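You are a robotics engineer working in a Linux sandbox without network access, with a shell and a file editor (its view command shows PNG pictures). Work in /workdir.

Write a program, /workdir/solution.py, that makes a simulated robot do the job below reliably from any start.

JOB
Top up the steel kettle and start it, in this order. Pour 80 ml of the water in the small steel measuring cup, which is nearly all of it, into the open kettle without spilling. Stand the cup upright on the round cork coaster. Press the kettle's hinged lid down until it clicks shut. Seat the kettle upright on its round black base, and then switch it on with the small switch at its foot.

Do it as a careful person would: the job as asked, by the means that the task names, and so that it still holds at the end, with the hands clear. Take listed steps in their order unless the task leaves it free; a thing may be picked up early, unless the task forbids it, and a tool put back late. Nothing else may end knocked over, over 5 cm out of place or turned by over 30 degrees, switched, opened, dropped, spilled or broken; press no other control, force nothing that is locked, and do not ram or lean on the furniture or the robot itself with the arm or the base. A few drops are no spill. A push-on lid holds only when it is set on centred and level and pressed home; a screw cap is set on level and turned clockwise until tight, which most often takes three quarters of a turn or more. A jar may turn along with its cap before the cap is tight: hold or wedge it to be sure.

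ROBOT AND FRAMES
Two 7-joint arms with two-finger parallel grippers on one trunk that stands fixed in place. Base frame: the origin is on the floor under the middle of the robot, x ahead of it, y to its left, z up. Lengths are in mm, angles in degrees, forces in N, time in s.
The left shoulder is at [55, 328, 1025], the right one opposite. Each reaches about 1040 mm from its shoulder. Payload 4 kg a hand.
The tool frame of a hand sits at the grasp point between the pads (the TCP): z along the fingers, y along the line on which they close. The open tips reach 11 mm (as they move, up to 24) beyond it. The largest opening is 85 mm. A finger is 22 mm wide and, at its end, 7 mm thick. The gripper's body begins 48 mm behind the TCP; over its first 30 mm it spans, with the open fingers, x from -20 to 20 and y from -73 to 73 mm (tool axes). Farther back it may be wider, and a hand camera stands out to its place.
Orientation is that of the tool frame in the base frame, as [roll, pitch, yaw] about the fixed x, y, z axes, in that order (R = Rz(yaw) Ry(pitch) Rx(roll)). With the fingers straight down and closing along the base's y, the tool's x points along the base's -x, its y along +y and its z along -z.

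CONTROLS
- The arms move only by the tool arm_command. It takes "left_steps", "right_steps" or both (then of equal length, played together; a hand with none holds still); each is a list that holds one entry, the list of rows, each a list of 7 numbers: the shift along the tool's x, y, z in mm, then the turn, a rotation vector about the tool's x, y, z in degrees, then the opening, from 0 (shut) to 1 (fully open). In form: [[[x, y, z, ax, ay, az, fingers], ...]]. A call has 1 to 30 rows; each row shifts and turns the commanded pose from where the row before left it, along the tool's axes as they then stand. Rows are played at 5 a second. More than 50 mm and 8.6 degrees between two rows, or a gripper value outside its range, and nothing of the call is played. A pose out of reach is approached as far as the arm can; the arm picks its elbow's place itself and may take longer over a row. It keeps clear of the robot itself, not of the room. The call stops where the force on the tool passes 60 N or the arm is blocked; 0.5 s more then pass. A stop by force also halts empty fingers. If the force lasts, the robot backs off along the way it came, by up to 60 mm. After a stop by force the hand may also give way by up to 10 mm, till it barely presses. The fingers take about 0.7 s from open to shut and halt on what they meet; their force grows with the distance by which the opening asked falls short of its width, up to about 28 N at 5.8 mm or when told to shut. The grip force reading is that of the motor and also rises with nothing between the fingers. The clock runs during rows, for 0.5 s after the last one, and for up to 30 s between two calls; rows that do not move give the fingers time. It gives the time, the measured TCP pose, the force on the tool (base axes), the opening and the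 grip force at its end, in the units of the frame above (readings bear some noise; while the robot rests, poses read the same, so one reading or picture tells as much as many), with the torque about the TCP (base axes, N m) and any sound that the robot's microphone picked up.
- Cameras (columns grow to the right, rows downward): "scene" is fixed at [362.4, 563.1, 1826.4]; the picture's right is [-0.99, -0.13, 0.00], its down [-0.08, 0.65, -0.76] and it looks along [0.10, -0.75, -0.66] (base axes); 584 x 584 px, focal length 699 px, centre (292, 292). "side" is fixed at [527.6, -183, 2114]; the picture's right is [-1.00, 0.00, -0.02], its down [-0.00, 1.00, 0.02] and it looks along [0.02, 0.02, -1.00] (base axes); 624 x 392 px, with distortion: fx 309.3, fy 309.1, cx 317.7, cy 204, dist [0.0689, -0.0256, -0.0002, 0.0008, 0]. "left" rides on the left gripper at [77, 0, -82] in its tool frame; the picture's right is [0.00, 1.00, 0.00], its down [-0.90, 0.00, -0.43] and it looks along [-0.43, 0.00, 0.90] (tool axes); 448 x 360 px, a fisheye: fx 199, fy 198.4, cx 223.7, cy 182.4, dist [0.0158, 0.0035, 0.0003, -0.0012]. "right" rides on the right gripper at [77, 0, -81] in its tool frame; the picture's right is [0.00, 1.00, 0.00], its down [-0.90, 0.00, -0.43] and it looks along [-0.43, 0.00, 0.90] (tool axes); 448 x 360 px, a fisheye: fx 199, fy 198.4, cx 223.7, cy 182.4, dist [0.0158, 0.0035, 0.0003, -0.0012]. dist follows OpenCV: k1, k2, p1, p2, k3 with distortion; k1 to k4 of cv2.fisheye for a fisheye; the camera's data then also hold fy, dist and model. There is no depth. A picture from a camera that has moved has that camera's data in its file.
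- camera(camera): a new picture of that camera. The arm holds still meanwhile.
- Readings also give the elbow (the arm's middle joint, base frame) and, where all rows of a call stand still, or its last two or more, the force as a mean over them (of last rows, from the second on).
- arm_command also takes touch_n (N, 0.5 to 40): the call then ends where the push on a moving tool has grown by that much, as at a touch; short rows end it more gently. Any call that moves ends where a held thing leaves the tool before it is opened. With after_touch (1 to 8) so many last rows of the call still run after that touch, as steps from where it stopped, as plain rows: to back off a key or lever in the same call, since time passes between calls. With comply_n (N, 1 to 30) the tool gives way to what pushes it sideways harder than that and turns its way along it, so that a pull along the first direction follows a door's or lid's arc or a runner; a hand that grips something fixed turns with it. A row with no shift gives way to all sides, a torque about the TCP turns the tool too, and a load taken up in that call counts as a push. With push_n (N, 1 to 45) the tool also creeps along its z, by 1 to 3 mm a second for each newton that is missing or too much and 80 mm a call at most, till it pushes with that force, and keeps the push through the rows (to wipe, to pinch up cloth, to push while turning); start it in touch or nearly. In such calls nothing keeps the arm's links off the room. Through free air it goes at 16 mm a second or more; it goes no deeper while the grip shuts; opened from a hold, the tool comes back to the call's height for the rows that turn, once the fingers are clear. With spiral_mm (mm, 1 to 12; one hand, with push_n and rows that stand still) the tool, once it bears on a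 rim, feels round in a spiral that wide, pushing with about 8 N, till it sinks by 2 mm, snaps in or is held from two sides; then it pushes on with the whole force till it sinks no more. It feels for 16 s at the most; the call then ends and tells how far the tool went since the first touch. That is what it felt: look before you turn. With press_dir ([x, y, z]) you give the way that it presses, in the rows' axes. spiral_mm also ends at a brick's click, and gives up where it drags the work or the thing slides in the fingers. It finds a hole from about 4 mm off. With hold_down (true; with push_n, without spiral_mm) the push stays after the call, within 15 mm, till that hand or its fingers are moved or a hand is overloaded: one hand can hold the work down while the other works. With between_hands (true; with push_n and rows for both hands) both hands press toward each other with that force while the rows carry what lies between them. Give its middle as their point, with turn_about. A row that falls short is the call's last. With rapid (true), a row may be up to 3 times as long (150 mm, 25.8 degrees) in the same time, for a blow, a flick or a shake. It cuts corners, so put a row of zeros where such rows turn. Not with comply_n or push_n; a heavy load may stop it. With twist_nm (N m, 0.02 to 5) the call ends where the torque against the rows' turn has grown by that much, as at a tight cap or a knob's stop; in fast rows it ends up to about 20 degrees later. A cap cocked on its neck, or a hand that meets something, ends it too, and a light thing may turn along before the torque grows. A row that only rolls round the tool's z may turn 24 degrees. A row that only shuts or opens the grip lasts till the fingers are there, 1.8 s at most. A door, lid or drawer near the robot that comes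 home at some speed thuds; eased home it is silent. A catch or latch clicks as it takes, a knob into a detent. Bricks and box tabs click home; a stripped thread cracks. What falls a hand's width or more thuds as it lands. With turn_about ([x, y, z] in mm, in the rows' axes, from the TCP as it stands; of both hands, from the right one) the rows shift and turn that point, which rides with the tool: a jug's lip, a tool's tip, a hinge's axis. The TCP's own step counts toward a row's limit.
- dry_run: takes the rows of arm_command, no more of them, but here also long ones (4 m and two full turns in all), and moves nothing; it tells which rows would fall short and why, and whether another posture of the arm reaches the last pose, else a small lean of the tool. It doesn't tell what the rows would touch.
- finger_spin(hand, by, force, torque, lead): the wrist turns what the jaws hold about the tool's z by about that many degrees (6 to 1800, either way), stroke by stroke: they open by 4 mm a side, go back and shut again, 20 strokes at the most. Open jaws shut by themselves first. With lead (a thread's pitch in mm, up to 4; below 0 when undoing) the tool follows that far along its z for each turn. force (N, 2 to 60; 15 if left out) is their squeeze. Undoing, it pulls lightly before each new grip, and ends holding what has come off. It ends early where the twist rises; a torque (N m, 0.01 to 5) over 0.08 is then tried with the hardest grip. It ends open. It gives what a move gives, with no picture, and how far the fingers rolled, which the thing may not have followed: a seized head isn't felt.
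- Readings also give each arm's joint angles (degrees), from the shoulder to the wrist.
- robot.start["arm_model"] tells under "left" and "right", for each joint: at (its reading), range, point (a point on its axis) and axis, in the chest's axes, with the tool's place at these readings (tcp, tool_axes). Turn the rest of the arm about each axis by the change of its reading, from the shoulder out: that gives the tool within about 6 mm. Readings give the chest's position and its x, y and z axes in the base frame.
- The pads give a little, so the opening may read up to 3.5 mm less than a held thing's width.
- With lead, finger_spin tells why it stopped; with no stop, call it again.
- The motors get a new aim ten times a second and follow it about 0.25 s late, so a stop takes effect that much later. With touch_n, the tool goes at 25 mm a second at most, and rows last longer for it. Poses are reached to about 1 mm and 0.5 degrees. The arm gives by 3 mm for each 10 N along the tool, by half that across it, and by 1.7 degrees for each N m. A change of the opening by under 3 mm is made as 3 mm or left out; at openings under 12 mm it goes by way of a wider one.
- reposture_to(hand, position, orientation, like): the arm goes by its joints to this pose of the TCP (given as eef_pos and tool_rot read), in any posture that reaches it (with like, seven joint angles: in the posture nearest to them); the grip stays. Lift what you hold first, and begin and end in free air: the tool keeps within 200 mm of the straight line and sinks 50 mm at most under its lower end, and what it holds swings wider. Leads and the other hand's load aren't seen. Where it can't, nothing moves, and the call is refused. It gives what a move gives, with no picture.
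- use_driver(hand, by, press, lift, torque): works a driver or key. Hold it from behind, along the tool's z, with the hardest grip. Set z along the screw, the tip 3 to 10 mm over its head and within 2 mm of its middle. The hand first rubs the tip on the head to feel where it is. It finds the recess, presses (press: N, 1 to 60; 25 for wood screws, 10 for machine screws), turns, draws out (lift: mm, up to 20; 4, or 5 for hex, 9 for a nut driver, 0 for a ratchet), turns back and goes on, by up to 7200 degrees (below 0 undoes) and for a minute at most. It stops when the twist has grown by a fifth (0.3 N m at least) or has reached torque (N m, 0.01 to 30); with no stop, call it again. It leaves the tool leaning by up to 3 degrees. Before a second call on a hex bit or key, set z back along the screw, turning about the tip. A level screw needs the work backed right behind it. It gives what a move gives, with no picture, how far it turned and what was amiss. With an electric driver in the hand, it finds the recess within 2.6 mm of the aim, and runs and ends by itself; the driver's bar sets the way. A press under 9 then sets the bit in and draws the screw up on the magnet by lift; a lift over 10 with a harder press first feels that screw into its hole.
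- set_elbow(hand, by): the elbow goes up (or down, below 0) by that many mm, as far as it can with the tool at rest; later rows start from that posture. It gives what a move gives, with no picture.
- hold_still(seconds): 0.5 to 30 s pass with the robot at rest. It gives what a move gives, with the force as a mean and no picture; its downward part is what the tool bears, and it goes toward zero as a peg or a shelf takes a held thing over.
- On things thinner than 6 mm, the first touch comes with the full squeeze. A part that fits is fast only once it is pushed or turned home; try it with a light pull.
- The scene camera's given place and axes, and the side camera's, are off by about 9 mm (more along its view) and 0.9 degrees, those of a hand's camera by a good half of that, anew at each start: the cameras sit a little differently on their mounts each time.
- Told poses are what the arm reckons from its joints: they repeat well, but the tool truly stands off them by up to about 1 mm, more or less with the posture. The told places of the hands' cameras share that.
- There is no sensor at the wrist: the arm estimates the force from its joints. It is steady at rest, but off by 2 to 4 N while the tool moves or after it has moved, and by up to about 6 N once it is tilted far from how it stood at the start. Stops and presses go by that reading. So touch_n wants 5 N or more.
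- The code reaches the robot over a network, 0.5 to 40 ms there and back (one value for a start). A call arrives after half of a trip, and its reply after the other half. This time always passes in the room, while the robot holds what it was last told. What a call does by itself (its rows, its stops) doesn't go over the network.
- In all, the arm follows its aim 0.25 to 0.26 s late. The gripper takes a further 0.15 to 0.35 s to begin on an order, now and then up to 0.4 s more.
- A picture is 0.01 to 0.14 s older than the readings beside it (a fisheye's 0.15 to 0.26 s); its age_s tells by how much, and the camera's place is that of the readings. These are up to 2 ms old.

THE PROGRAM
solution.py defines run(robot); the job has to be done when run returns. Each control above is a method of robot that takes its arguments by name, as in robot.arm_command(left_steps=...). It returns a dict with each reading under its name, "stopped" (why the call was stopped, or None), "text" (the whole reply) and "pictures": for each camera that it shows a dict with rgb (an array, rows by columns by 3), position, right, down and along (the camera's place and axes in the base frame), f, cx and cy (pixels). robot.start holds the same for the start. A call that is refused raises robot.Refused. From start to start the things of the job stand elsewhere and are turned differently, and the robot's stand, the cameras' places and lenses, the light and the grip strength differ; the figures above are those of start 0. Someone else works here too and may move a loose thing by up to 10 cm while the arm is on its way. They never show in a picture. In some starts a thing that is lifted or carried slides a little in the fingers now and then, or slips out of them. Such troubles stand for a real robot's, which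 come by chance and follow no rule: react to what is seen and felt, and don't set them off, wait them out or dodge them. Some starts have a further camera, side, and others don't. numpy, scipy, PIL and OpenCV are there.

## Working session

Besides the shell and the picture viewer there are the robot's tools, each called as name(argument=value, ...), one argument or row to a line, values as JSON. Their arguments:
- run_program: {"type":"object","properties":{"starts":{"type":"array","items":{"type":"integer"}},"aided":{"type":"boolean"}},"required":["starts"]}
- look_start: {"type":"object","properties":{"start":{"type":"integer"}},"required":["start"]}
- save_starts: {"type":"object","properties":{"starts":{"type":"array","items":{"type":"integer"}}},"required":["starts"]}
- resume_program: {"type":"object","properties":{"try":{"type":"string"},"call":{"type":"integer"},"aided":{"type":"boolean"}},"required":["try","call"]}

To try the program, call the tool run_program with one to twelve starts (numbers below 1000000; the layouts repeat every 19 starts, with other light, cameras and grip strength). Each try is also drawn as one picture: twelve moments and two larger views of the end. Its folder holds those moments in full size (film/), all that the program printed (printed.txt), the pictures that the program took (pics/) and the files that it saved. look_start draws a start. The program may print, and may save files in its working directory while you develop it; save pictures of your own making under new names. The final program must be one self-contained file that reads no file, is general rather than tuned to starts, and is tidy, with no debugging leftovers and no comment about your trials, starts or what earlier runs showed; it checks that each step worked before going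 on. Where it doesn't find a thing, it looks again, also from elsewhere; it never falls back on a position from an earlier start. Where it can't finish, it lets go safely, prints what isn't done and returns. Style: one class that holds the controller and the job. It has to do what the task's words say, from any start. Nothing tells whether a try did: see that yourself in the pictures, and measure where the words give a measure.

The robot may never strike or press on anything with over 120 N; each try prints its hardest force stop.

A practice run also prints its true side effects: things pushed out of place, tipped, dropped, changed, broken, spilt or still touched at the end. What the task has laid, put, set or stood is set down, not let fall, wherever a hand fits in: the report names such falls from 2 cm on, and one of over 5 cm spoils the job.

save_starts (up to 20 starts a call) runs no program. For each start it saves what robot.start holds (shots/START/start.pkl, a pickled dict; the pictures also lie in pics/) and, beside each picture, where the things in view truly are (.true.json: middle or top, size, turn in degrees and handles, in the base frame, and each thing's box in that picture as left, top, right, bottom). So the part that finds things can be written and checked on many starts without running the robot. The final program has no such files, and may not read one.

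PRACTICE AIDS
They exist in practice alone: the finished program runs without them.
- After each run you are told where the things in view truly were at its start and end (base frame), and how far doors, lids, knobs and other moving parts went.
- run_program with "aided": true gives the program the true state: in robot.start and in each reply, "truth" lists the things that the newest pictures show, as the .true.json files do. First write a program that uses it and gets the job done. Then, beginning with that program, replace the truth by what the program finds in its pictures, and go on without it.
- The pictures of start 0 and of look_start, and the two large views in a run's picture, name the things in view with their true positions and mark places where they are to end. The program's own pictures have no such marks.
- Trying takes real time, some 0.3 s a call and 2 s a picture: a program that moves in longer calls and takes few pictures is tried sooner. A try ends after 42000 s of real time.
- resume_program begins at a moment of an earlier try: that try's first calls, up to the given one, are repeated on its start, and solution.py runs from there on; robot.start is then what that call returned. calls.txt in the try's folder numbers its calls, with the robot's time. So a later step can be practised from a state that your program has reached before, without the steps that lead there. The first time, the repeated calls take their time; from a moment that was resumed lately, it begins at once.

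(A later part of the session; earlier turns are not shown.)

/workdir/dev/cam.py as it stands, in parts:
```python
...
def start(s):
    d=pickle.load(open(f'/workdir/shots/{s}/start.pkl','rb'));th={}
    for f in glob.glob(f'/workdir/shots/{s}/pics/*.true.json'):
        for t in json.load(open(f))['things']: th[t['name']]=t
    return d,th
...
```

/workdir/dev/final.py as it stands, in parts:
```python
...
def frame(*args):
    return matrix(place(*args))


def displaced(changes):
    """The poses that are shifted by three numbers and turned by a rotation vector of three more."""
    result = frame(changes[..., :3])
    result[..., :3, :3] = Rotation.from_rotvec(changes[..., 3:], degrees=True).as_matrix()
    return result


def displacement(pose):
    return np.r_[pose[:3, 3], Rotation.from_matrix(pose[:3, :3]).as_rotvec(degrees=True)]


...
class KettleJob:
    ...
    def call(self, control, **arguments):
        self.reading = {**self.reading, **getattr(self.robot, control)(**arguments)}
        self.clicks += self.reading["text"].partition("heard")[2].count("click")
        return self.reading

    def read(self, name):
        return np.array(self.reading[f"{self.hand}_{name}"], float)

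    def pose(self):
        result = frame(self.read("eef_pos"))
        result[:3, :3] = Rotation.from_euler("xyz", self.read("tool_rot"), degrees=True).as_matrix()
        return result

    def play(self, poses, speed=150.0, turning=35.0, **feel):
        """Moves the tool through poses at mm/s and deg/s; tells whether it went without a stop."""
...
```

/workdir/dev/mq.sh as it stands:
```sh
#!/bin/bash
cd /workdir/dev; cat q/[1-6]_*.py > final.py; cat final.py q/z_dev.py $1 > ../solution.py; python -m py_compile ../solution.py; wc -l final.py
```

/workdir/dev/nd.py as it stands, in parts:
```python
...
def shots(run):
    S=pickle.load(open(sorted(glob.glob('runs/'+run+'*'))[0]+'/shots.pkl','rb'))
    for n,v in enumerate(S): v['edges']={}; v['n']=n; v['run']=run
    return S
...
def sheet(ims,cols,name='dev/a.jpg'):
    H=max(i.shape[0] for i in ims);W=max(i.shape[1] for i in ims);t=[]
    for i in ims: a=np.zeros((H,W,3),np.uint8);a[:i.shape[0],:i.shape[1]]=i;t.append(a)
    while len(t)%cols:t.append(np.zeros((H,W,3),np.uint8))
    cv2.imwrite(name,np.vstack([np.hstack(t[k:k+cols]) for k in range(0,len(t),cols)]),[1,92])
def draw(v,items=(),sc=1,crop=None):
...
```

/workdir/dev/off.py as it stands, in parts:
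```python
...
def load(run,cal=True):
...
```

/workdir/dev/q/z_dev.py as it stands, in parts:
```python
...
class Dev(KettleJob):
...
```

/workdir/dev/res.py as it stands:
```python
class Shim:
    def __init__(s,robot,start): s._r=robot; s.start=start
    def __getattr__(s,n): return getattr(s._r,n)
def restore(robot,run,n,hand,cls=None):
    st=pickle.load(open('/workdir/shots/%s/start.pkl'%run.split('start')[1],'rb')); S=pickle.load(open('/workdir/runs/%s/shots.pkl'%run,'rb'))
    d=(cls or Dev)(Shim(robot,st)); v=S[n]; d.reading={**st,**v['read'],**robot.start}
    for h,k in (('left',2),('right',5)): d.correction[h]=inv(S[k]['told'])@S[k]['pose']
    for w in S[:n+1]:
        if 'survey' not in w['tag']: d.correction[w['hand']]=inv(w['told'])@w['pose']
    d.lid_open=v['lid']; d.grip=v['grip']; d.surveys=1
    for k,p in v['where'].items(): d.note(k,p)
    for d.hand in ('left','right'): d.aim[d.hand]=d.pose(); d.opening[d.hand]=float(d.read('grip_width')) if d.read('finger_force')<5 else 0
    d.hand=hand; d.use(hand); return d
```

```bash
cd /workdir; cat > dev/x4.py <<'E'
def run(robot):
    st=pickle.load(open('/workdir/shots/7/start.pkl','rb')); d=Dev(Shim(robot,st)); d.reading={**st,**robot.start}; d.hand='left'; d.aim['left']=d.pose(); d.opening['left']=0; d.trail=[d.pose()]
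    a=d.pose(); print(a[:3,3],d.read('tool_rot'))
    b=frame((500.6,-219.1,1185.9)); b[:3,:3]=Rotation.from_euler('xyz',[-180,-54.5,-82.6],degrees=True).as_matrix()
    D=displacement(inv(a)@b)
    for k in range(1,9):
        ok=d.play(a@displaced(D*k/8),60); d.call('camera',camera='right' if k%2 else 'left')
        print(k,'%.1f'%d.reading['time_s'],d.read('eef_pos'),d.read('wrist_force'),d.read('grip_width'),*[(n[:3],d.truth[n]['centre'],d.truth[n]['yaw'],d.truth[n]['tilt']) for n in('kettle','measuring cup')])
        if d.read('grip_width')<10: break
E
dev/mq.sh "res.py x4.py"
```

```text
1075 final.py
```

resume_program(
  try="037_start64",
  call=58,
  aided=true,
)

```text
start 64: the program ran to its end; ended at 148 s after 16 calls; force stops 0; side effects: measuring cup is still touched; picture: runs/039_start64/film.png
truly, at the start (base frame, mm): measuring cup middle [393.0, -46.0, 940.0], turned 40.0 degrees; kettle middle [448.0, -309.0, 1012.0], turned -157.0 degrees; cork coaster middle [419.0, 108.0, 916.0], turned 177.0 degrees; kettle lid middle [428.0, -318.0, 1170.0], turned to 81.9 degrees (shut 0.0, open 82.0); kettle base top [778.0, -385.0, 931.0], turned -122.0 degrees; kettle switch middle [388.0, -230.0, 936.0], turned to 0.0 degrees (shut 0.0, open 14.0); knotted salt sachet middle [425.0, 485.0, 955.0], turned 180.0 degrees; broccoli floret middle [632.0, 187.0, 1052.0], turned -104.0 degrees; blender base dial middle [617.0, -182.0, 984.0], turned to 0.0 degrees (shut 0.0, open 140.0); broccoli floret middle [652.0, 208.0, 1008.0], turned -107.0 degrees; broccoli floret middle [633.0, 151.0, 1013.0], turned -31.0 degrees; broccoli floret middle [691.0, 216.0, 1027.0], turned 177.0 degrees; broccoli floret middle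 [675.0, 164.0, 1038.0], turned 90.0 degrees; broccoli floret middle [662.0, 116.0, 1032.0], turned -129.0 degrees; broccoli floret middle [707.0, 232.0, 981.0], turned 49.0 degrees; broccoli floret middle [650.0, 107.0, 988.0], turned 165.0 degrees
truly, at the end (base frame, mm): measuring cup middle [506.0, -236.0, 1149.0], turned 99.0 degrees; kettle middle [448.0, -358.0, 1012.0], turned -176.0 degrees; cork coaster middle [419.0, 108.0, 916.0], turned 177.0 degrees; kettle lid middle [427.0, -360.0, 1170.0], turned to 81.8 degrees (shut 0.0, open 82.0); kettle base top [778.0, -385.0, 931.0], turned -122.0 degrees; kettle switch middle [418.0, -264.0, 936.0], turned to 0.0 degrees (shut 0.0, open 14.0); blender base dial middle [617.0, -182.0, 984.0], turned to 0.0 degrees (shut 0.0, open 140.0); blender base middle [715.0, -165.0, 996.0], turned -80.0 degrees; broccoli floret middle [691.0, 44.0, 1037.0], turned 105.0 degrees; broccoli floret middle [661.0, 71.0, 1022.0], turned 12.0 degrees; coffee maker brew button middle [360.0, -700.0, 1186.0], slid to -0.0 (shut 0.0, open 3.0); broccoli floret middle [724.0, 46.0, 1005.0], turned -75.0 degrees; broccoli floret middle [680.0, 72.0, 981.0], turned -123.0 degrees; broccoli floret middle [662.0, 116.0, 1032.0], turned -129.0 degrees; broccoli floret middle [650.0, 107.0, 988.0], turned 165.0 degrees; broccoli floret middle [767.0, 52.0, 1011.0], turned -158.0 degrees
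truly, parts that move: kettle lid turns from 0 (shut) to 82 (open) degrees: 81.9 at the start, 81.8 to 81.9 on the way, 81.8 at the end; kettle switch turns from 0 (shut) to 14 (open) degrees: 0 at the start, 0 to 0 on the way, 0 at the end; blender base dial turns from 0 (shut) to 140 (open) degrees: 0 at the start, 0 to 0 on the way, 0 at the end; mug cupboard left door turns from 0 (shut) to 100 (open) degrees: 0 at the start, 0 to 0 on the way, 0 at the end; breakfast top drawer slides from 0 (shut) to 400 (open) mm: 0 at the start, 0 to 0 on the way, 0 at the end; coffee maker brew button slides from 0 (shut) to 3 (open) mm: -0 at the start, -0 to -0 on the way, -0 at the end
[ 477.7  -73.4 1186. ] [-179.8  -54.5  -82.7]
1 141.4 [ 481.2  -90.6 1186. ] [-0.6  2.6 -3.9] 18.5 ('ket', [448.0, -309.0, 1012.0], -157.0, 0) ('mea', [485.0, -120.0, 1162.0], 98.0, 0)
2 142.5 [ 483.4 -109.5 1186.3] [-1.2  1.9 -3.4] 17.9 ('ket', [448.0, -309.0, 1012.0], -157.0, 0) ('mea', [486.0, -130.0, 1150.0], 97.0, 17)
3 143.5 [ 486.2 -128.1 1185.6] [-1.2  2.9 -4.6] 17.9 ('ket', [448.0, -309.0, 1012.0], -157.0, 0) ('mea', [489.0, -149.0, 1150.0], 97.0, 17)
4 144.4 [ 489.3 -145.3 1185.5] [-1.3  2.2 -4.3] 17.9 ('ket', [448.0, -309.0, 1012.0], -157.0, 0) ('mea', [492.0, -166.0, 1150.0], 97.0, 17)
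5 145.4 [ 492.8 -162.3 1186.7] [-1.4  4.9 -2.1] 17.9 ('ket', [449.0, -317.0, 1012.0], -160.0, 0) ('mea', [496.0, -183.0, 1151.0], 98.0, 17)
6 146.3 [ 494.6 -181.4 1185.7] [-0.6  4.9 -2.3] 17.9 ('ket', [449.0, -332.0, 1012.0], -166.0, 0) ('mea', [498.0, -201.0, 1149.0], 98.0, 18)
7 147.3 [ 497.8 -198.9 1185.6] [ 0.1  4.6 -1.8] 17.9 ('ket', [449.0, -345.0, 1012.0], -171.0, 0) ('mea', [502.0, -218.0, 1149.0], 98.0, 18)
8 148.2 [ 500.7 -217.9 1185.8] [-0.5  5.6 -1.8] 17.9 ('ket', [448.0, -358.0, 1012.0], -176.0, 0) ('mea', [506.0, -236.0, 1149.0], 99.0, 19)
```

```bash
cd /workdir; echo 66; sed -n 8,42p runs/037_start66/log.txt | cut -c1-170 | grep -v "search.*watch kettle"; echo 67; sed -n '/take_kettle/,$p' runs/037_start67/log.txt | cut -c1-170; grep reach runs/037_start67/log.txt | cut -c1-60,140-; echo 60; sed -n '/seat_kettle.check_grip/,$p' runs/037_start60/log.txt | cut -c1-150; echo 65;  sed -n '/seat_kettle.check_grip/,$p' runs/037_start65/log.txt | cut -c1-150;  echo 66;  sed -n '/seat_kettle.check_grip/,$p' runs/037_start66/log.txt | cut -c1-150
```

```text
66
  49.9 plan turn_cup/locate 0.01 [-50.  15. 219.] {}
  79.7 there turn_cup/locate cup #6 0.33 fit [-2.6 -0.1  0.  -0.1] used [-1.1 -0.2  0.  -0.1]
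  81.2 plan take_cup/turn_cup 0.09 [95.  0.  0.  3.  6.  1.] {}
  84.8 there turn_cup/confirm cup #7 0.35 fit [-0.8  0.9  0.  -0.1] used [-1.1 -0.2  0.  -0.1]
 105.7 right hand out of reach, approached as far as the arm can: row 3 (row 3: joint 5, 6 at its end (1 is at the shoulder); short by 23.0 mm and 0.0 degree take_cup/tra
 106.4 right hand out of reach, approached as far as the arm can: row 1 (row 1: joint 5, 6 at its end (1 is at the shoulder); short by 23.0 mm and 0.0 degree take_cup/tra
 111.4 STOP take_cup/travel stopped (right hand): the force on the tool passed its limit at 64 N (the readings are from after the stop); t
 124.6 plan take_cup/locate 0.01 [-42.   4. 303.] {}
 128.1 there take_cup/locate cup #8 0.34 fit [-1.9  0.3  0.   0.2] used [-0.1  1.7  0.   0.2]
 130.7 plan pour/take_cup 0.19 [57. 97. 92.  6. 76.] {'kettle': 25}
 143.3 there take_cup/confirm cup #11 0.33 fit [-0.9  1.9  0.   0.2] used [-0.1  1.7  0.   0.2]
 146.4 there take_cup/confirm cup #12 0.37 fit [-1.   2.   0.   0.2] used [-0.1  1.7  0.   0.2]
 146.4 water 90.2
 151.5 grip take_cup/check_grip cup #13 0.32 seen [ 0.4  0.9 -0.1 -0.1 -0.5  0.2] left [-0.9 -0.8  0. ] tilt 0 w 18.1 28.2
 151.5 water 90.2
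 151.5 plan pour 0.18 [96. 91.  7. 92.] {'kettle': 25}
 158.3 grip pour/check_grip cup #14 0.35 seen [ 0.1  0.4 -2.9 -0.2  1.3 -0.4] left [-0.8 -0.1  1.1] tilt 0 w 18.1 28.4
 158.3 water 90.2
 165.0 grip pour/check_grip cup #17 0.23 seen [ 0.8  0.7 -3.8 -0.3  2.2 -0.4] left [-1.  -0.   1.3] tilt 20 w 18.1 28.7
 165.0 lid [0.24, 0.57]
 191.2 grip pour/check_grip cup #22 0.32 seen [ 0.1  0.7 -0.9  0.2  0.5 -0. ] left [-0.7 -0.3  1.5] tilt 1 w 18.1 28.5
 191.2 water 0.0
 191.2 search put_cup/watch coaster #23 left 0.00 [35.4 53.   0.   0. ]
 191.2 search put_cup/watch coaster #24 right 0.48 [0.3 1.7 0.  0. ]
 191.2 plan put_cup 0.04 [95.] {}
 195.5 grip put_cup/check_grip cup #25 0.32 seen [ 0.6 -0.   1.3  0.6 -1.  -0.5] left [-0.6  0.2  1.8] tilt 1 w 18.1 28.7
 195.5 search put_cup/watch coaster #26 left 0.45 [-0.6  0.6  0.   0. ]
 195.5 search put_cup/watch coaster #27 right 0.48 [0.1 1.  0.  0. ]
 206.8 plan put_cup/locate 0.01 [-34.   8. 310.] {}
67
 193.1 plan take_kettle/locate 0.01 [ -9.  15. 202.] {}
 196.3 search take_kettle/locate base #32 right 0.49 [ 741.9 -368.1  914.   101.4]
 196.3 search seat_kettle/take_kettle blender #33 right 0.36 [ 0.6 -1.6  0.   0. ]
 196.3 plan take_kettle/locate 0.00 [ -3.  24. 181.] {}
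 200.1 search take_kettle/locate kettle #34 right 0.55 [-1.6 -0.7  0.   0.2]
 201.8 plan seat_kettle/take_kettle 0.62 [292.   0. 220.   0.  41.  98.] {'left appliances': 14, 'right appliances': 22}
 204.4 plan take_kettle/turn_kettle 0.05 [-3.  6.] {}
 207.2 there turn_kettle/confirm kettle #35 0.27 fit [-0.9 -0.9  0.   3.7] used [-1.6 -0.7  0.   0.9]
 226.2 plan take_kettle/locate 0.00 [  0.  30. 242.] {}
 234.9 search take_kettle/locate kettle #36 right 0.52 [ 0.1 -1.   0.   0. ]
 236.5 plan seat_kettle/take_kettle 0.60 [296.  -1. 216.   0. 135. 111.] {'left appliances': 13}
 256.7 there take_kettle/confirm kettle #37 0.47 fit [ 0.1 -1.5  0.  -1.8] used [ 0.1 -1.   0.  -0.1]
 259.8 there take_kettle/confirm kettle #38 0.18 fit [ 5.6  2.1  0.  -2.6] used [ 0.1 -1.   0.  -0.1]
 259.8 search take_kettle/confirm kettle #38 right 0.20 [-25.2 -28.3   0.   48.2]
 265.9 plan take_kettle/locate 0.01 [ -8.  14. 194.] {}
 283.4 search take_kettle/locate base #39 right 0.47 [ 742.3 -367.5  914.   101. ]
 283.4 search seat_kettle/take_kettle blender #40 right 0.34 [ 0.6 -1.   0.   0. ]
 283.4 plan take_kettle/locate 0.00 [ -4.  30. 242.] {}
 287.8 search take_kettle/locate kettle #41 right 0.54 [ 0.3 -0.8  0.   0.1]
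 289.5 plan seat_kettle/take_kettle 0.56 [293.   0. 221.   0.  87. 114.] {'left appliances': 14}
 309.5 there take_kettle/confirm kettle #42 0.46 fit [ 0.1 -1.2  0.  -1.6] used [ 0.3 -0.8  0.  -0. ]
 312.6 there take_kettle/confirm kettle #43 0.22 fit [-3.  -6.   0.  -1.1] used [-1.  -2.1  0.  -0. ]
 319.1 grip seat_kettle/check_grip kettle #44 0.34 seen [-0.2 -1.2  1.3  2.3  3.1  3.5] left [-0.2  3.2 -1.1] tilt 1 w 61.2 14.1
 321.3 grip seat_kettle/check_grip kettle #45 0.34 seen [-0.1 -1.2  1.2  2.1  1.3  0.7] left [ 0.1  4.  -1.5] tilt 0 w 61.2 14.3
 325.3 grip seat_kettle/check_grip kettle #46 0.35 seen [ 0.8 -2.3 -0.2  1.8 -0.5 -9. ] left [ 0.2 -2.6 -2.4] tilt 2 w 61.2 14.4
 328.6 grip seat_kettle/check_grip kettle #47 0.34 seen [ 1.  -1.1  0.4  2.1 -0.7 -6.3] left [ 1.5 -9.4 -1.6] tilt 1 w 61.6 14.8
 337.4 STOP seat_kettle stopped in row 25 (right hand): the force on the tool changed by as much as was asked; the commanded pose now 
 337.4 grip seat_kettle/check_grip kettle #48 0.34 seen [ 1.5 -1.6 -0.2  0.8 -0.7 -3. ] left [ 0.7 -8.3 -2.1] tilt 1 w 61.6 15.1
 339.0 grip release/check_grip kettle #49 0.33 seen [ 1.2 -1.5 -0.4  0.2 -1.5 -1.5] left [-0.  -8.7 -2.6] tilt 0 w 70.6 1.2
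 348.3 plan seat_kettle/locate 0.00 [ -7.  30. 178.] {}
 362.9 search seat_kettle/locate kettle #50 right 0.49 [ 0.1 -1.5  0.   0.3]
 365.6 plan switch_on 0.15 [-102.   38.   22.] {}
 371.3 there switch_on/confirm kettle #51 0.38 fit [-2.  -0.8  0.   0. ] used [-0.  -1.4  0.   0.3]
 377.9 STOP switch_on/press stopped in row 17 (right hand): the force on the tool changed by as much as was asked; the commanded pose now 
 377.9 heard: click switch_on/press
 380.2 lamp True
  13.5 right hand out of reach, approached as far as the armand 0.0 degrees) 
60
 263.8 grip seat_kettle/check_grip kettle #39 0.43 seen [-1.6  1.7  1.2  3.8  0.8 -0.4] left [0.1 0.3 1. ] tilt 1 w 61.5 15.8
 266.5 grip seat_kettle/check_grip kettle #40 0.43 seen [-1.7  2.7  0.7  2.5  0.8 -4. ] left [ 0.6 -0.1  1. ] tilt 1 w 61.5 15.3
 269.9 grip seat_kettle/check_grip kettle #41 0.42 seen [-1.5  0.9  0.3  2.   0.3 -6.9] left [-0.3 -1.4  1.3] tilt 2 w 61.5 15.8
 274.9 grip seat_kettle/check_grip kettle #42 0.38 seen [-0.1 -0.3 -1.1 -1.3  0.5 -5.2] left [ 0.5 -7.2  1. ] tilt 2 w 61.5 15.9
 284.1 STOP seat_kettle stopped in row 25 (right hand): the force on the tool changed by as much as was asked; the commanded pose now 
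 284.1 grip seat_kettle/check_grip kettle #43 0.37 seen [ 0.3 -1.2 -1.2 -2.7  0.2  1.4] left [ 0.  -8.8  1.3] tilt 4 w 60.5 18.1
 285.8 grip release/check_grip kettle #44 0.35 seen [-2.9 -1.8  0.8 -0.7  0.  -3.4] left [  1.3 -10.    0.9] tilt 3 w 70.0 0.7
 295.7 plan seat_kettle/locate 0.00 [ -1.  30. 177.] {}
 311.5 search seat_kettle/locate kettle #45 right 0.46 [ 3.1 -4.1  2.  -1.1]
 313.9 plan switch_on 0.20 [-110.   38.   30.] {}
 320.1 there switch_on/confirm kettle #46 0.21 fit [ 12.9 -12.5   2.   -7.5] used [  9.6 -11.5   2.   -4.1]
 324.6 STOP switch_on/press stopped in row 8 (right hand): the force on the tool changed by as much as was asked; the commanded pose now l
 324.6 heard: click, click switch_on/press
 327.0 lamp False
 327.0 there switch_on/confirm kettle #48 0.25 fit [ 13.  -14.5   2.   -8.5] used [ 10.3 -12.5   2.   -5.3]
 333.4 heard: click switch_on/press
 335.9 MOVED kettle [710.0, -376.0, 1031.0] -139.0 -> [713.0, -383.0, 1028.0] -148.0 t 335.9 step 6
 335.9 lamp True
65
 261.7 grip seat_kettle/check_grip kettle #39 0.42 seen [ 0.3 -0.3  0.9  0.   1.  -2.8] left [-0.6  0.7  3. ] tilt 2 w 59.6 17.8
 263.3 grip seat_kettle/check_grip kettle #40 0.45 seen [ 0.1  0.3  1.  -0.1  0.9 -0.8] left [-0.4  1.6  3.6] tilt 2 w 59.6 17.8
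 267.7 grip seat_kettle/check_grip kettle #41 0.46 seen [-0.1  0.6 -0.9  3.7  3.   0.5] left [0.2 7.1 0.8] tilt 2 w 59.6 17.8
 270.3 grip seat_kettle/check_grip kettle #42 0.44 seen [-1.8  2.3 -2.5  1.5  3.1 -7.2] left [-0.2 -2.1 -1.9] tilt 2 w 59.6 16.9
 278.6 STOP seat_kettle stopped in row 26 (right hand): the force on the tool changed by as much as was asked; the commanded pose now 
 278.6 grip seat_kettle/check_grip kettle #43 0.43 seen [ 0.2  1.8 -2.6  2.   3.3 -5.7] left [-0.4 -7.3 -0.1] tilt 4 w 53.7 21.0
 280.3 grip release/check_grip kettle #44 0.43 seen [ 0.  -0.9 -4.3  0.3 -0.6  0.4] left [ 1.  -8.7 -5.1] tilt 0 w 70.8 0.2
 289.6 plan seat_kettle/locate 0.00 [ -8.  30. 174.] {}
 303.4 search seat_kettle/locate kettle #45 right 0.56 [-1.8 -0.3  0.   1.2]
 305.6 plan switch_on 0.16 [-115.   38.   28.] {}
 311.4 there switch_on/confirm kettle #46 0.44 fit [-2.5  2.2  0.   0.5] used [-1.9 -0.1  0.   1.2]
 317.8 STOP switch_on/press stopped in row 17 (right hand): the force on the tool changed by as much as was asked; the commanded pose now 
 317.8 heard: click switch_on/press
 320.1 lamp True
66
 315.7 grip seat_kettle/check_grip kettle #41 0.39 seen [-0.2  1.2  0.9  2.7  1.6 -0.3] left [0.1 1.3 2.2] tilt 2 w 60.1 15.8
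 318.1 grip seat_kettle/check_grip kettle #42 0.42 seen [ 0.4  0.4 -0.6  1.9  1.6 -1.3] left [-0.2  2.3  0.9] tilt 2 w 60.1 15.6
 321.8 grip seat_kettle/check_grip kettle #43 0.40 seen [ 1.  -0.  -0.1  1.8  0.2 -4.9] left [0.2 2.2 1.3] tilt 1 w 60.3 15.9
 326.3 grip seat_kettle/check_grip kettle #44 0.35 seen [-0.4  1.4 -1.8  2.4  2.3  0.8] left [0.6 5.4 0.2] tilt 1 w 60.3 15.7
 335.8 STOP seat_kettle stopped in row 26 (right hand): the force on the tool changed by as much as was asked; the commanded pose now 
 335.8 grip seat_kettle/check_grip kettle #45 0.34 seen [ 0.6  0.8 -0.4 -2.3 -1.9 -6.4] left [ 0.5 -3.6  0.2] tilt 2 w 60.3 15.9
 337.5 grip release/check_grip kettle #46 0.36 seen [-0.4  0.3 -0.6 -1.  -2.7 -1.3] left [ 1.3 -5.  -0.3] tilt 0 w 69.6 0.0
 346.9 plan seat_kettle/locate 0.00 [ -3.  30. 177.] {}
 361.7 search seat_kettle/locate kettle #47 right 0.57 [-1.5  1.1  0.   0.4]
 363.8 plan switch_on 0.18 [-112.   41.   29.] {}
 370.0 there switch_on/confirm kettle #48 0.43 fit [-3.2  2.4  0.  -0.3] used [-1.6  1.2  0.   0.4]
 376.6 STOP switch_on/press stopped in row 17 (right hand): the force on the tool changed by as much as was asked; the commanded pose now 
 376.6 heard: click switch_on/press
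 379.0 lamp True
```

```bash
cd /workdir; cat > dev/m6.py <<'E'
exec(open('/workdir/dev/nd.py').read())
ims=[]
S=shots('037_start57'); ims+=[draw(S[n]) for n in (42,43,44,45)]
S=shots('037_start67'); k=[n for n,v in enumerate(S) if 'take_kettle' in v['tag']]; ims+=[draw(S[n]) for n in k[3:7]]
sheet([cv2.resize(i,None,fx=0.85,fy=0.85,interpolation=cv2.INTER_AREA) for i in ims],4)
for run in ('037_start57','037_start67','037_start66'):
  for v in shots(run)[:47]:
    if (run[-2:]=='57' and 40<v['n']<47) or (run[-2:]=='67' and 'take_kettle' in v['tag']) or (run[-2:]=='66' and 5<v['n']<14): print(run[-2:],v['n'],v['tag'],v['hand'],np.round(v['read'][v['hand']+'_joint angles']),v['tool'][:3,3].round(),[x['centre'] for n,x in v['truth'].items() if n in('coffee maker brew button','cork coaster')])
E
python dev/m6.py
```

```text
57 41 seat_kettle/check_grip right [-42.  38.  11. 126.  70. -92. -66.] [ 573. -490. 1062.] [[504.0, -3.0, 917.0], [460.0, -750.0, 1186.0]]
57 42 seat_kettle/check_grip right [-40.  25.  13. 123.  72. -85. -81.] [ 572. -490. 1146.] [[504.0, -3.0, 917.0], [460.0, -750.0, 1186.0]]
57 43 seat_kettle/check_grip right [-13.  23.  11. 123.  10. -55. -57.] [ 677. -537. 1138.] [[504.0, -3.0, 917.0], [460.0, -750.0, 1186.0]]
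57 44 seat_kettle/check_grip right [ 18.  27.  13. 116. -59. -62. -20.] [ 663. -490. 1144.] [[504.0, -3.0, 917.0], [460.0, -750.0, 1186.0]]
57 45 seat_kettle/check_grip right [ 16.  45.  13. 104. -57. -64. -27.] [ 742. -488. 1056.] [[504.0, -3.0, 917.0], [460.0, -750.0, 1186.0]]
57 46 release/check_grip right [ -5.  24.  14. 126.  -4. -49. -50.] [ 660. -525. 1083.] [[504.0, -3.0, 917.0], [460.0, -750.0, 1186.0]]
67 32 take_kettle/locate right [-9. 19.  1. 70. -9. 69.  2.] [ 624. -380. 1146.] [[443.0, 221.0, 917.0], [360.0, -700.0, 1186.0]]
67 33 seat_kettle/take_kettle right [-9. 19.  1. 70. -9. 69.  2.] [ 624. -380. 1146.] [[443.0, 221.0, 917.0], [360.0, -700.0, 1186.0]]
67 34 take_kettle/locate right [ -0. -27.   4.  98.  -0.  75.   1.] [ 340. -349. 1245.] [[443.0, 221.0, 917.0], [360.0, -700.0, 1186.0]]
67 36 take_kettle/locate right [ 58. -32.  59.  84.   1.  90.   1.] [ 360. -425. 1248.] [[443.0, 221.0, 917.0], [360.0, -700.0, 1186.0]]
67 37 take_kettle/confirm right [-75.  44. -10. 135.  90. -85. -34.] [ 459. -487. 1026.] [[443.0, 221.0, 917.0], [360.0, -700.0, 1186.0]]
67 38 take_kettle/confirm right [-67.  44. -14. 134.  80. -82. -33.] [ 510. -466. 1028.] [[443.0, 221.0, 917.0], [360.0, -700.0, 1186.0]]
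67 39 take_kettle/locate right [-3. 19.  6. 69. -7. 70.  1.] [ 628. -373. 1147.] [[443.0, 221.0, 917.0], [360.0, -700.0, 1186.0]]
67 40 seat_kettle/take_kettle right [-3. 19.  6. 69. -7. 70.  1.] [ 628. -373. 1147.] [[443.0, 221.0, 917.0], [360.0, -700.0, 1186.0]]
67 41 take_kettle/locate right [ 53. -29.  60.  84.  -3.  90.   1.] [ 361. -422. 1250.] [[443.0, 221.0, 917.0], [360.0, -700.0, 1186.0]]
67 42 take_kettle/confirm right [-75.  42. -10. 136.  90. -83. -36.] [ 459. -486. 1028.] [[443.0, 221.0, 917.0], [360.0, -700.0, 1186.0]]
67 43 take_kettle/confirm right [-67.  42. -14. 134.  80. -80. -35.] [ 511. -465. 1028.] [[443.0, 221.0, 917.0], [360.0, -700.0, 1186.0]]
66 6 turn_cup/locate right [  12.   30.  -64.   88. -135.  -74.   46.] [ 414.   18. 1041.] [[470.0, 142.0, 916.0], [410.0, -700.0, 1186.0]]
66 7 turn_cup/confirm right [  -9.   40.  -77.   81. -142.  -86.    8.] [ 452.  -80. 1039.] [[470.0, 142.0, 916.0], [410.0, -700.0, 1186.0]]
66 8 take_cup/locate left [39. 20. -2. 82.  2. 72.  2.] [ 432.   21. 1046.] [[434.0, 89.0, 917.0], [410.0, -700.0, 1186.0]]
66 9 take_cup/watch left [39. 20. -2. 82.  2. 72.  2.] [ 432.   21. 1046.] [[434.0, 89.0, 917.0], [410.0, -700.0, 1186.0]]
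66 10 take_cup/watch right [  1. -33.   0.  97.   0.  72.  -1.] [ 432.   21. 1046.] [[434.0, 89.0, 917.0], [410.0, -700.0, 1186.0]]
66 11 take_cup/confirm left [-21.  27. -31. 111. -60.  50. 121.] [ 469.   56. 1022.] [[434.0, 89.0, 917.0], [410.0, -700.0, 1186.0]]
66 12 take_cup/confirm left [-21.  34. -32. 115. -64.  44. 132.] [469.  55. 964.] [[434.0, 89.0, 917.0], [410.0, -700.0, 1186.0]]
66 13 take_cup/check_grip left [-21.  32. -32. 114. -63.  45. 129.] [469.  55. 979.] [[434.0, 89.0, 917.0], [410.0, -700.0, 1186.0]]
```

View /workdir/dev/a.jpg

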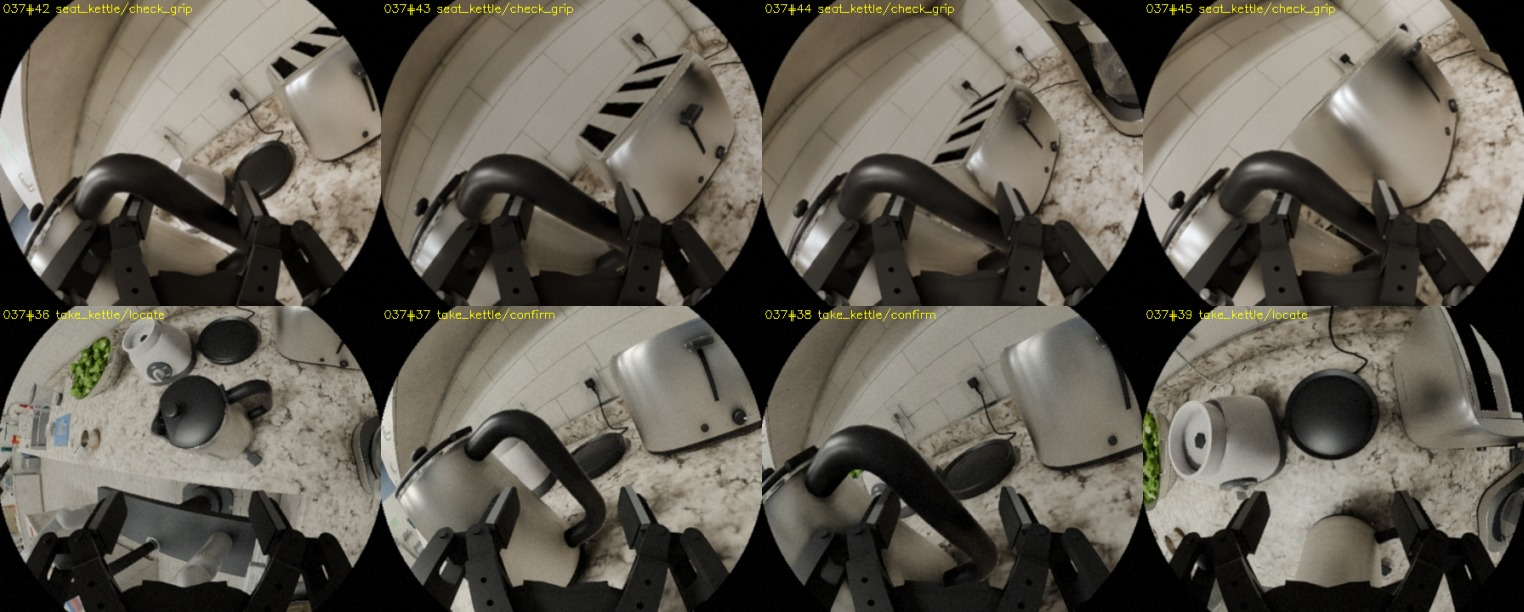

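```bash
cd /workdir; cat > dev/m7.py <<'E'
exec(open('/workdir/dev/nd.py').read())
S=shots('037_start67')
print([(v['n'],v['truth']['coffee maker brew button']['centre'][0]) for v in S if 'coffee maker brew button' in v['seen']])
for v in S[43:]: print(v['n'],'%.0f'%v['t'],v['tag'],np.round(v['read']['right_joint angles']),v['read']['right_elbow'],v['tool'][:3,3].round())
for n,t in S[-1]['truth'].items():
    if 'coffee' in n or 'toaster' in n: print(n,t['centre'],t.get('size'),t.get('yaw'))
for n,t in S[5]['truth'].items():
    if 'coffee' in n: print(n,t['centre'],t.get('size'),t.get('yaw'))
print(S[-1]['where']['blender'])
E
python dev/m7.py; awk '$2>335 {printf "%s:%s %s | ", $1,$2,$4}' runs/037_start67/calls.txt
```

```text
[(3, 360.0), (10, 360.0), (11, 360.0), (15, 360.0), (16, 360.0), (17, 360.0), (18, 360.0), (19, 360.0), (28, 360.0), (29, 360.0)]
43 313 take_kettle/confirm [-67.  42. -14. 134.  80. -80. -35.] [164.1, -591.0, 1337.9] [ 511. -465. 1028.]
44 319 seat_kettle/check_grip [-69.  36. -16. 134.  80. -79. -57.] [142.9, -561.1, 1367.2] [ 511. -465. 1063.]
45 321 seat_kettle/check_grip [-71.  20. -17. 131.  80. -77. -73.] [103.1, -469.0, 1420.0] [ 510. -464. 1141.]
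46 325 seat_kettle/check_grip [-37.  17. -22. 137.   1. -59. -41.] [152.8, -408.0, 1428.0] [ 602. -486. 1129.]
47 329 seat_kettle/check_grip [ -7.  24. -31. 127. -65. -84. -11.] [222.0, -356.0, 1412.2] [ 582. -448. 1139.]
48 337 seat_kettle/check_grip [ -5.  40. -25. 123. -52. -88. -22.] [325.8, -360.9, 1349.2] [ 650. -448. 1055.]
49 339 release/check_grip [ -5.  40. -24. 123. -52. -88. -22.] [325.8, -360.9, 1349.2] [ 651. -448. 1056.]
50 363 seat_kettle/locate [-2.  4.  1. 78.  0. 58. -4.] [92.0, -337.0, 1444.0] [ 600. -358. 1248.]
51 371 switch_on/confirm [ -0.   4.   6. 112. -17.  28. -77.] [90.0, -335.8, 1444.0] [ 559. -339. 1060.]
52 380 switch_on/lamp_is_lit [ -5.   4.   1. 112. -15.  28. -80.] [90.9, -337.8, 1444.0] [ 559. -339. 1060.]
coffee maker brew button [360.0, -700.0, 1186.0] None None
toaster lever [740.0, -645.0, 1035.0] None None
toaster [757.0, -645.0, 1006.0] [290.0, 230.0, 185.0] -92.0
toaster browning dial [636.0, -671.0, 951.0] None None
toaster cancel button [641.0, -611.0, 951.0] None None
coffee carafe [441.0, -776.0, 1042.0] [197.0, 150.0, 164.0] 131.0
coffee maker [462.0, -813.0, 1084.0] [190.0, 260.0, 340.0] -165.0
coffee maker brew button [360.0, -700.0, 1186.0] None None
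[ 715.62904169 -166.03187189  914.           93.19954129    0.            0.        ]
154:337.4 arm_command | 155:337.4 camera | 156:339.0 arm_command | 157:339.0 camera | 158:344.1 arm_command | 159:347.4 arm_command | 160:348.3 arm_command | 161:349.6 arm_command | 162:353.2 reposture_to | 163:356.8 reposture_to | 164:360.4 reposture_to | 165:362.9 reposture_to | 166:362.9 camera | 167:365.6 arm_command | 168:368.8 reposture_to | 169:371.3 reposture_to | 170:371.4 camera | 171:373.8 arm_command | 172:377.9 arm_command | 173:380.2 arm_command | 174:380.2 camera | 175:383.0 reposture_to | 176:385.7 reposture_to | 
```

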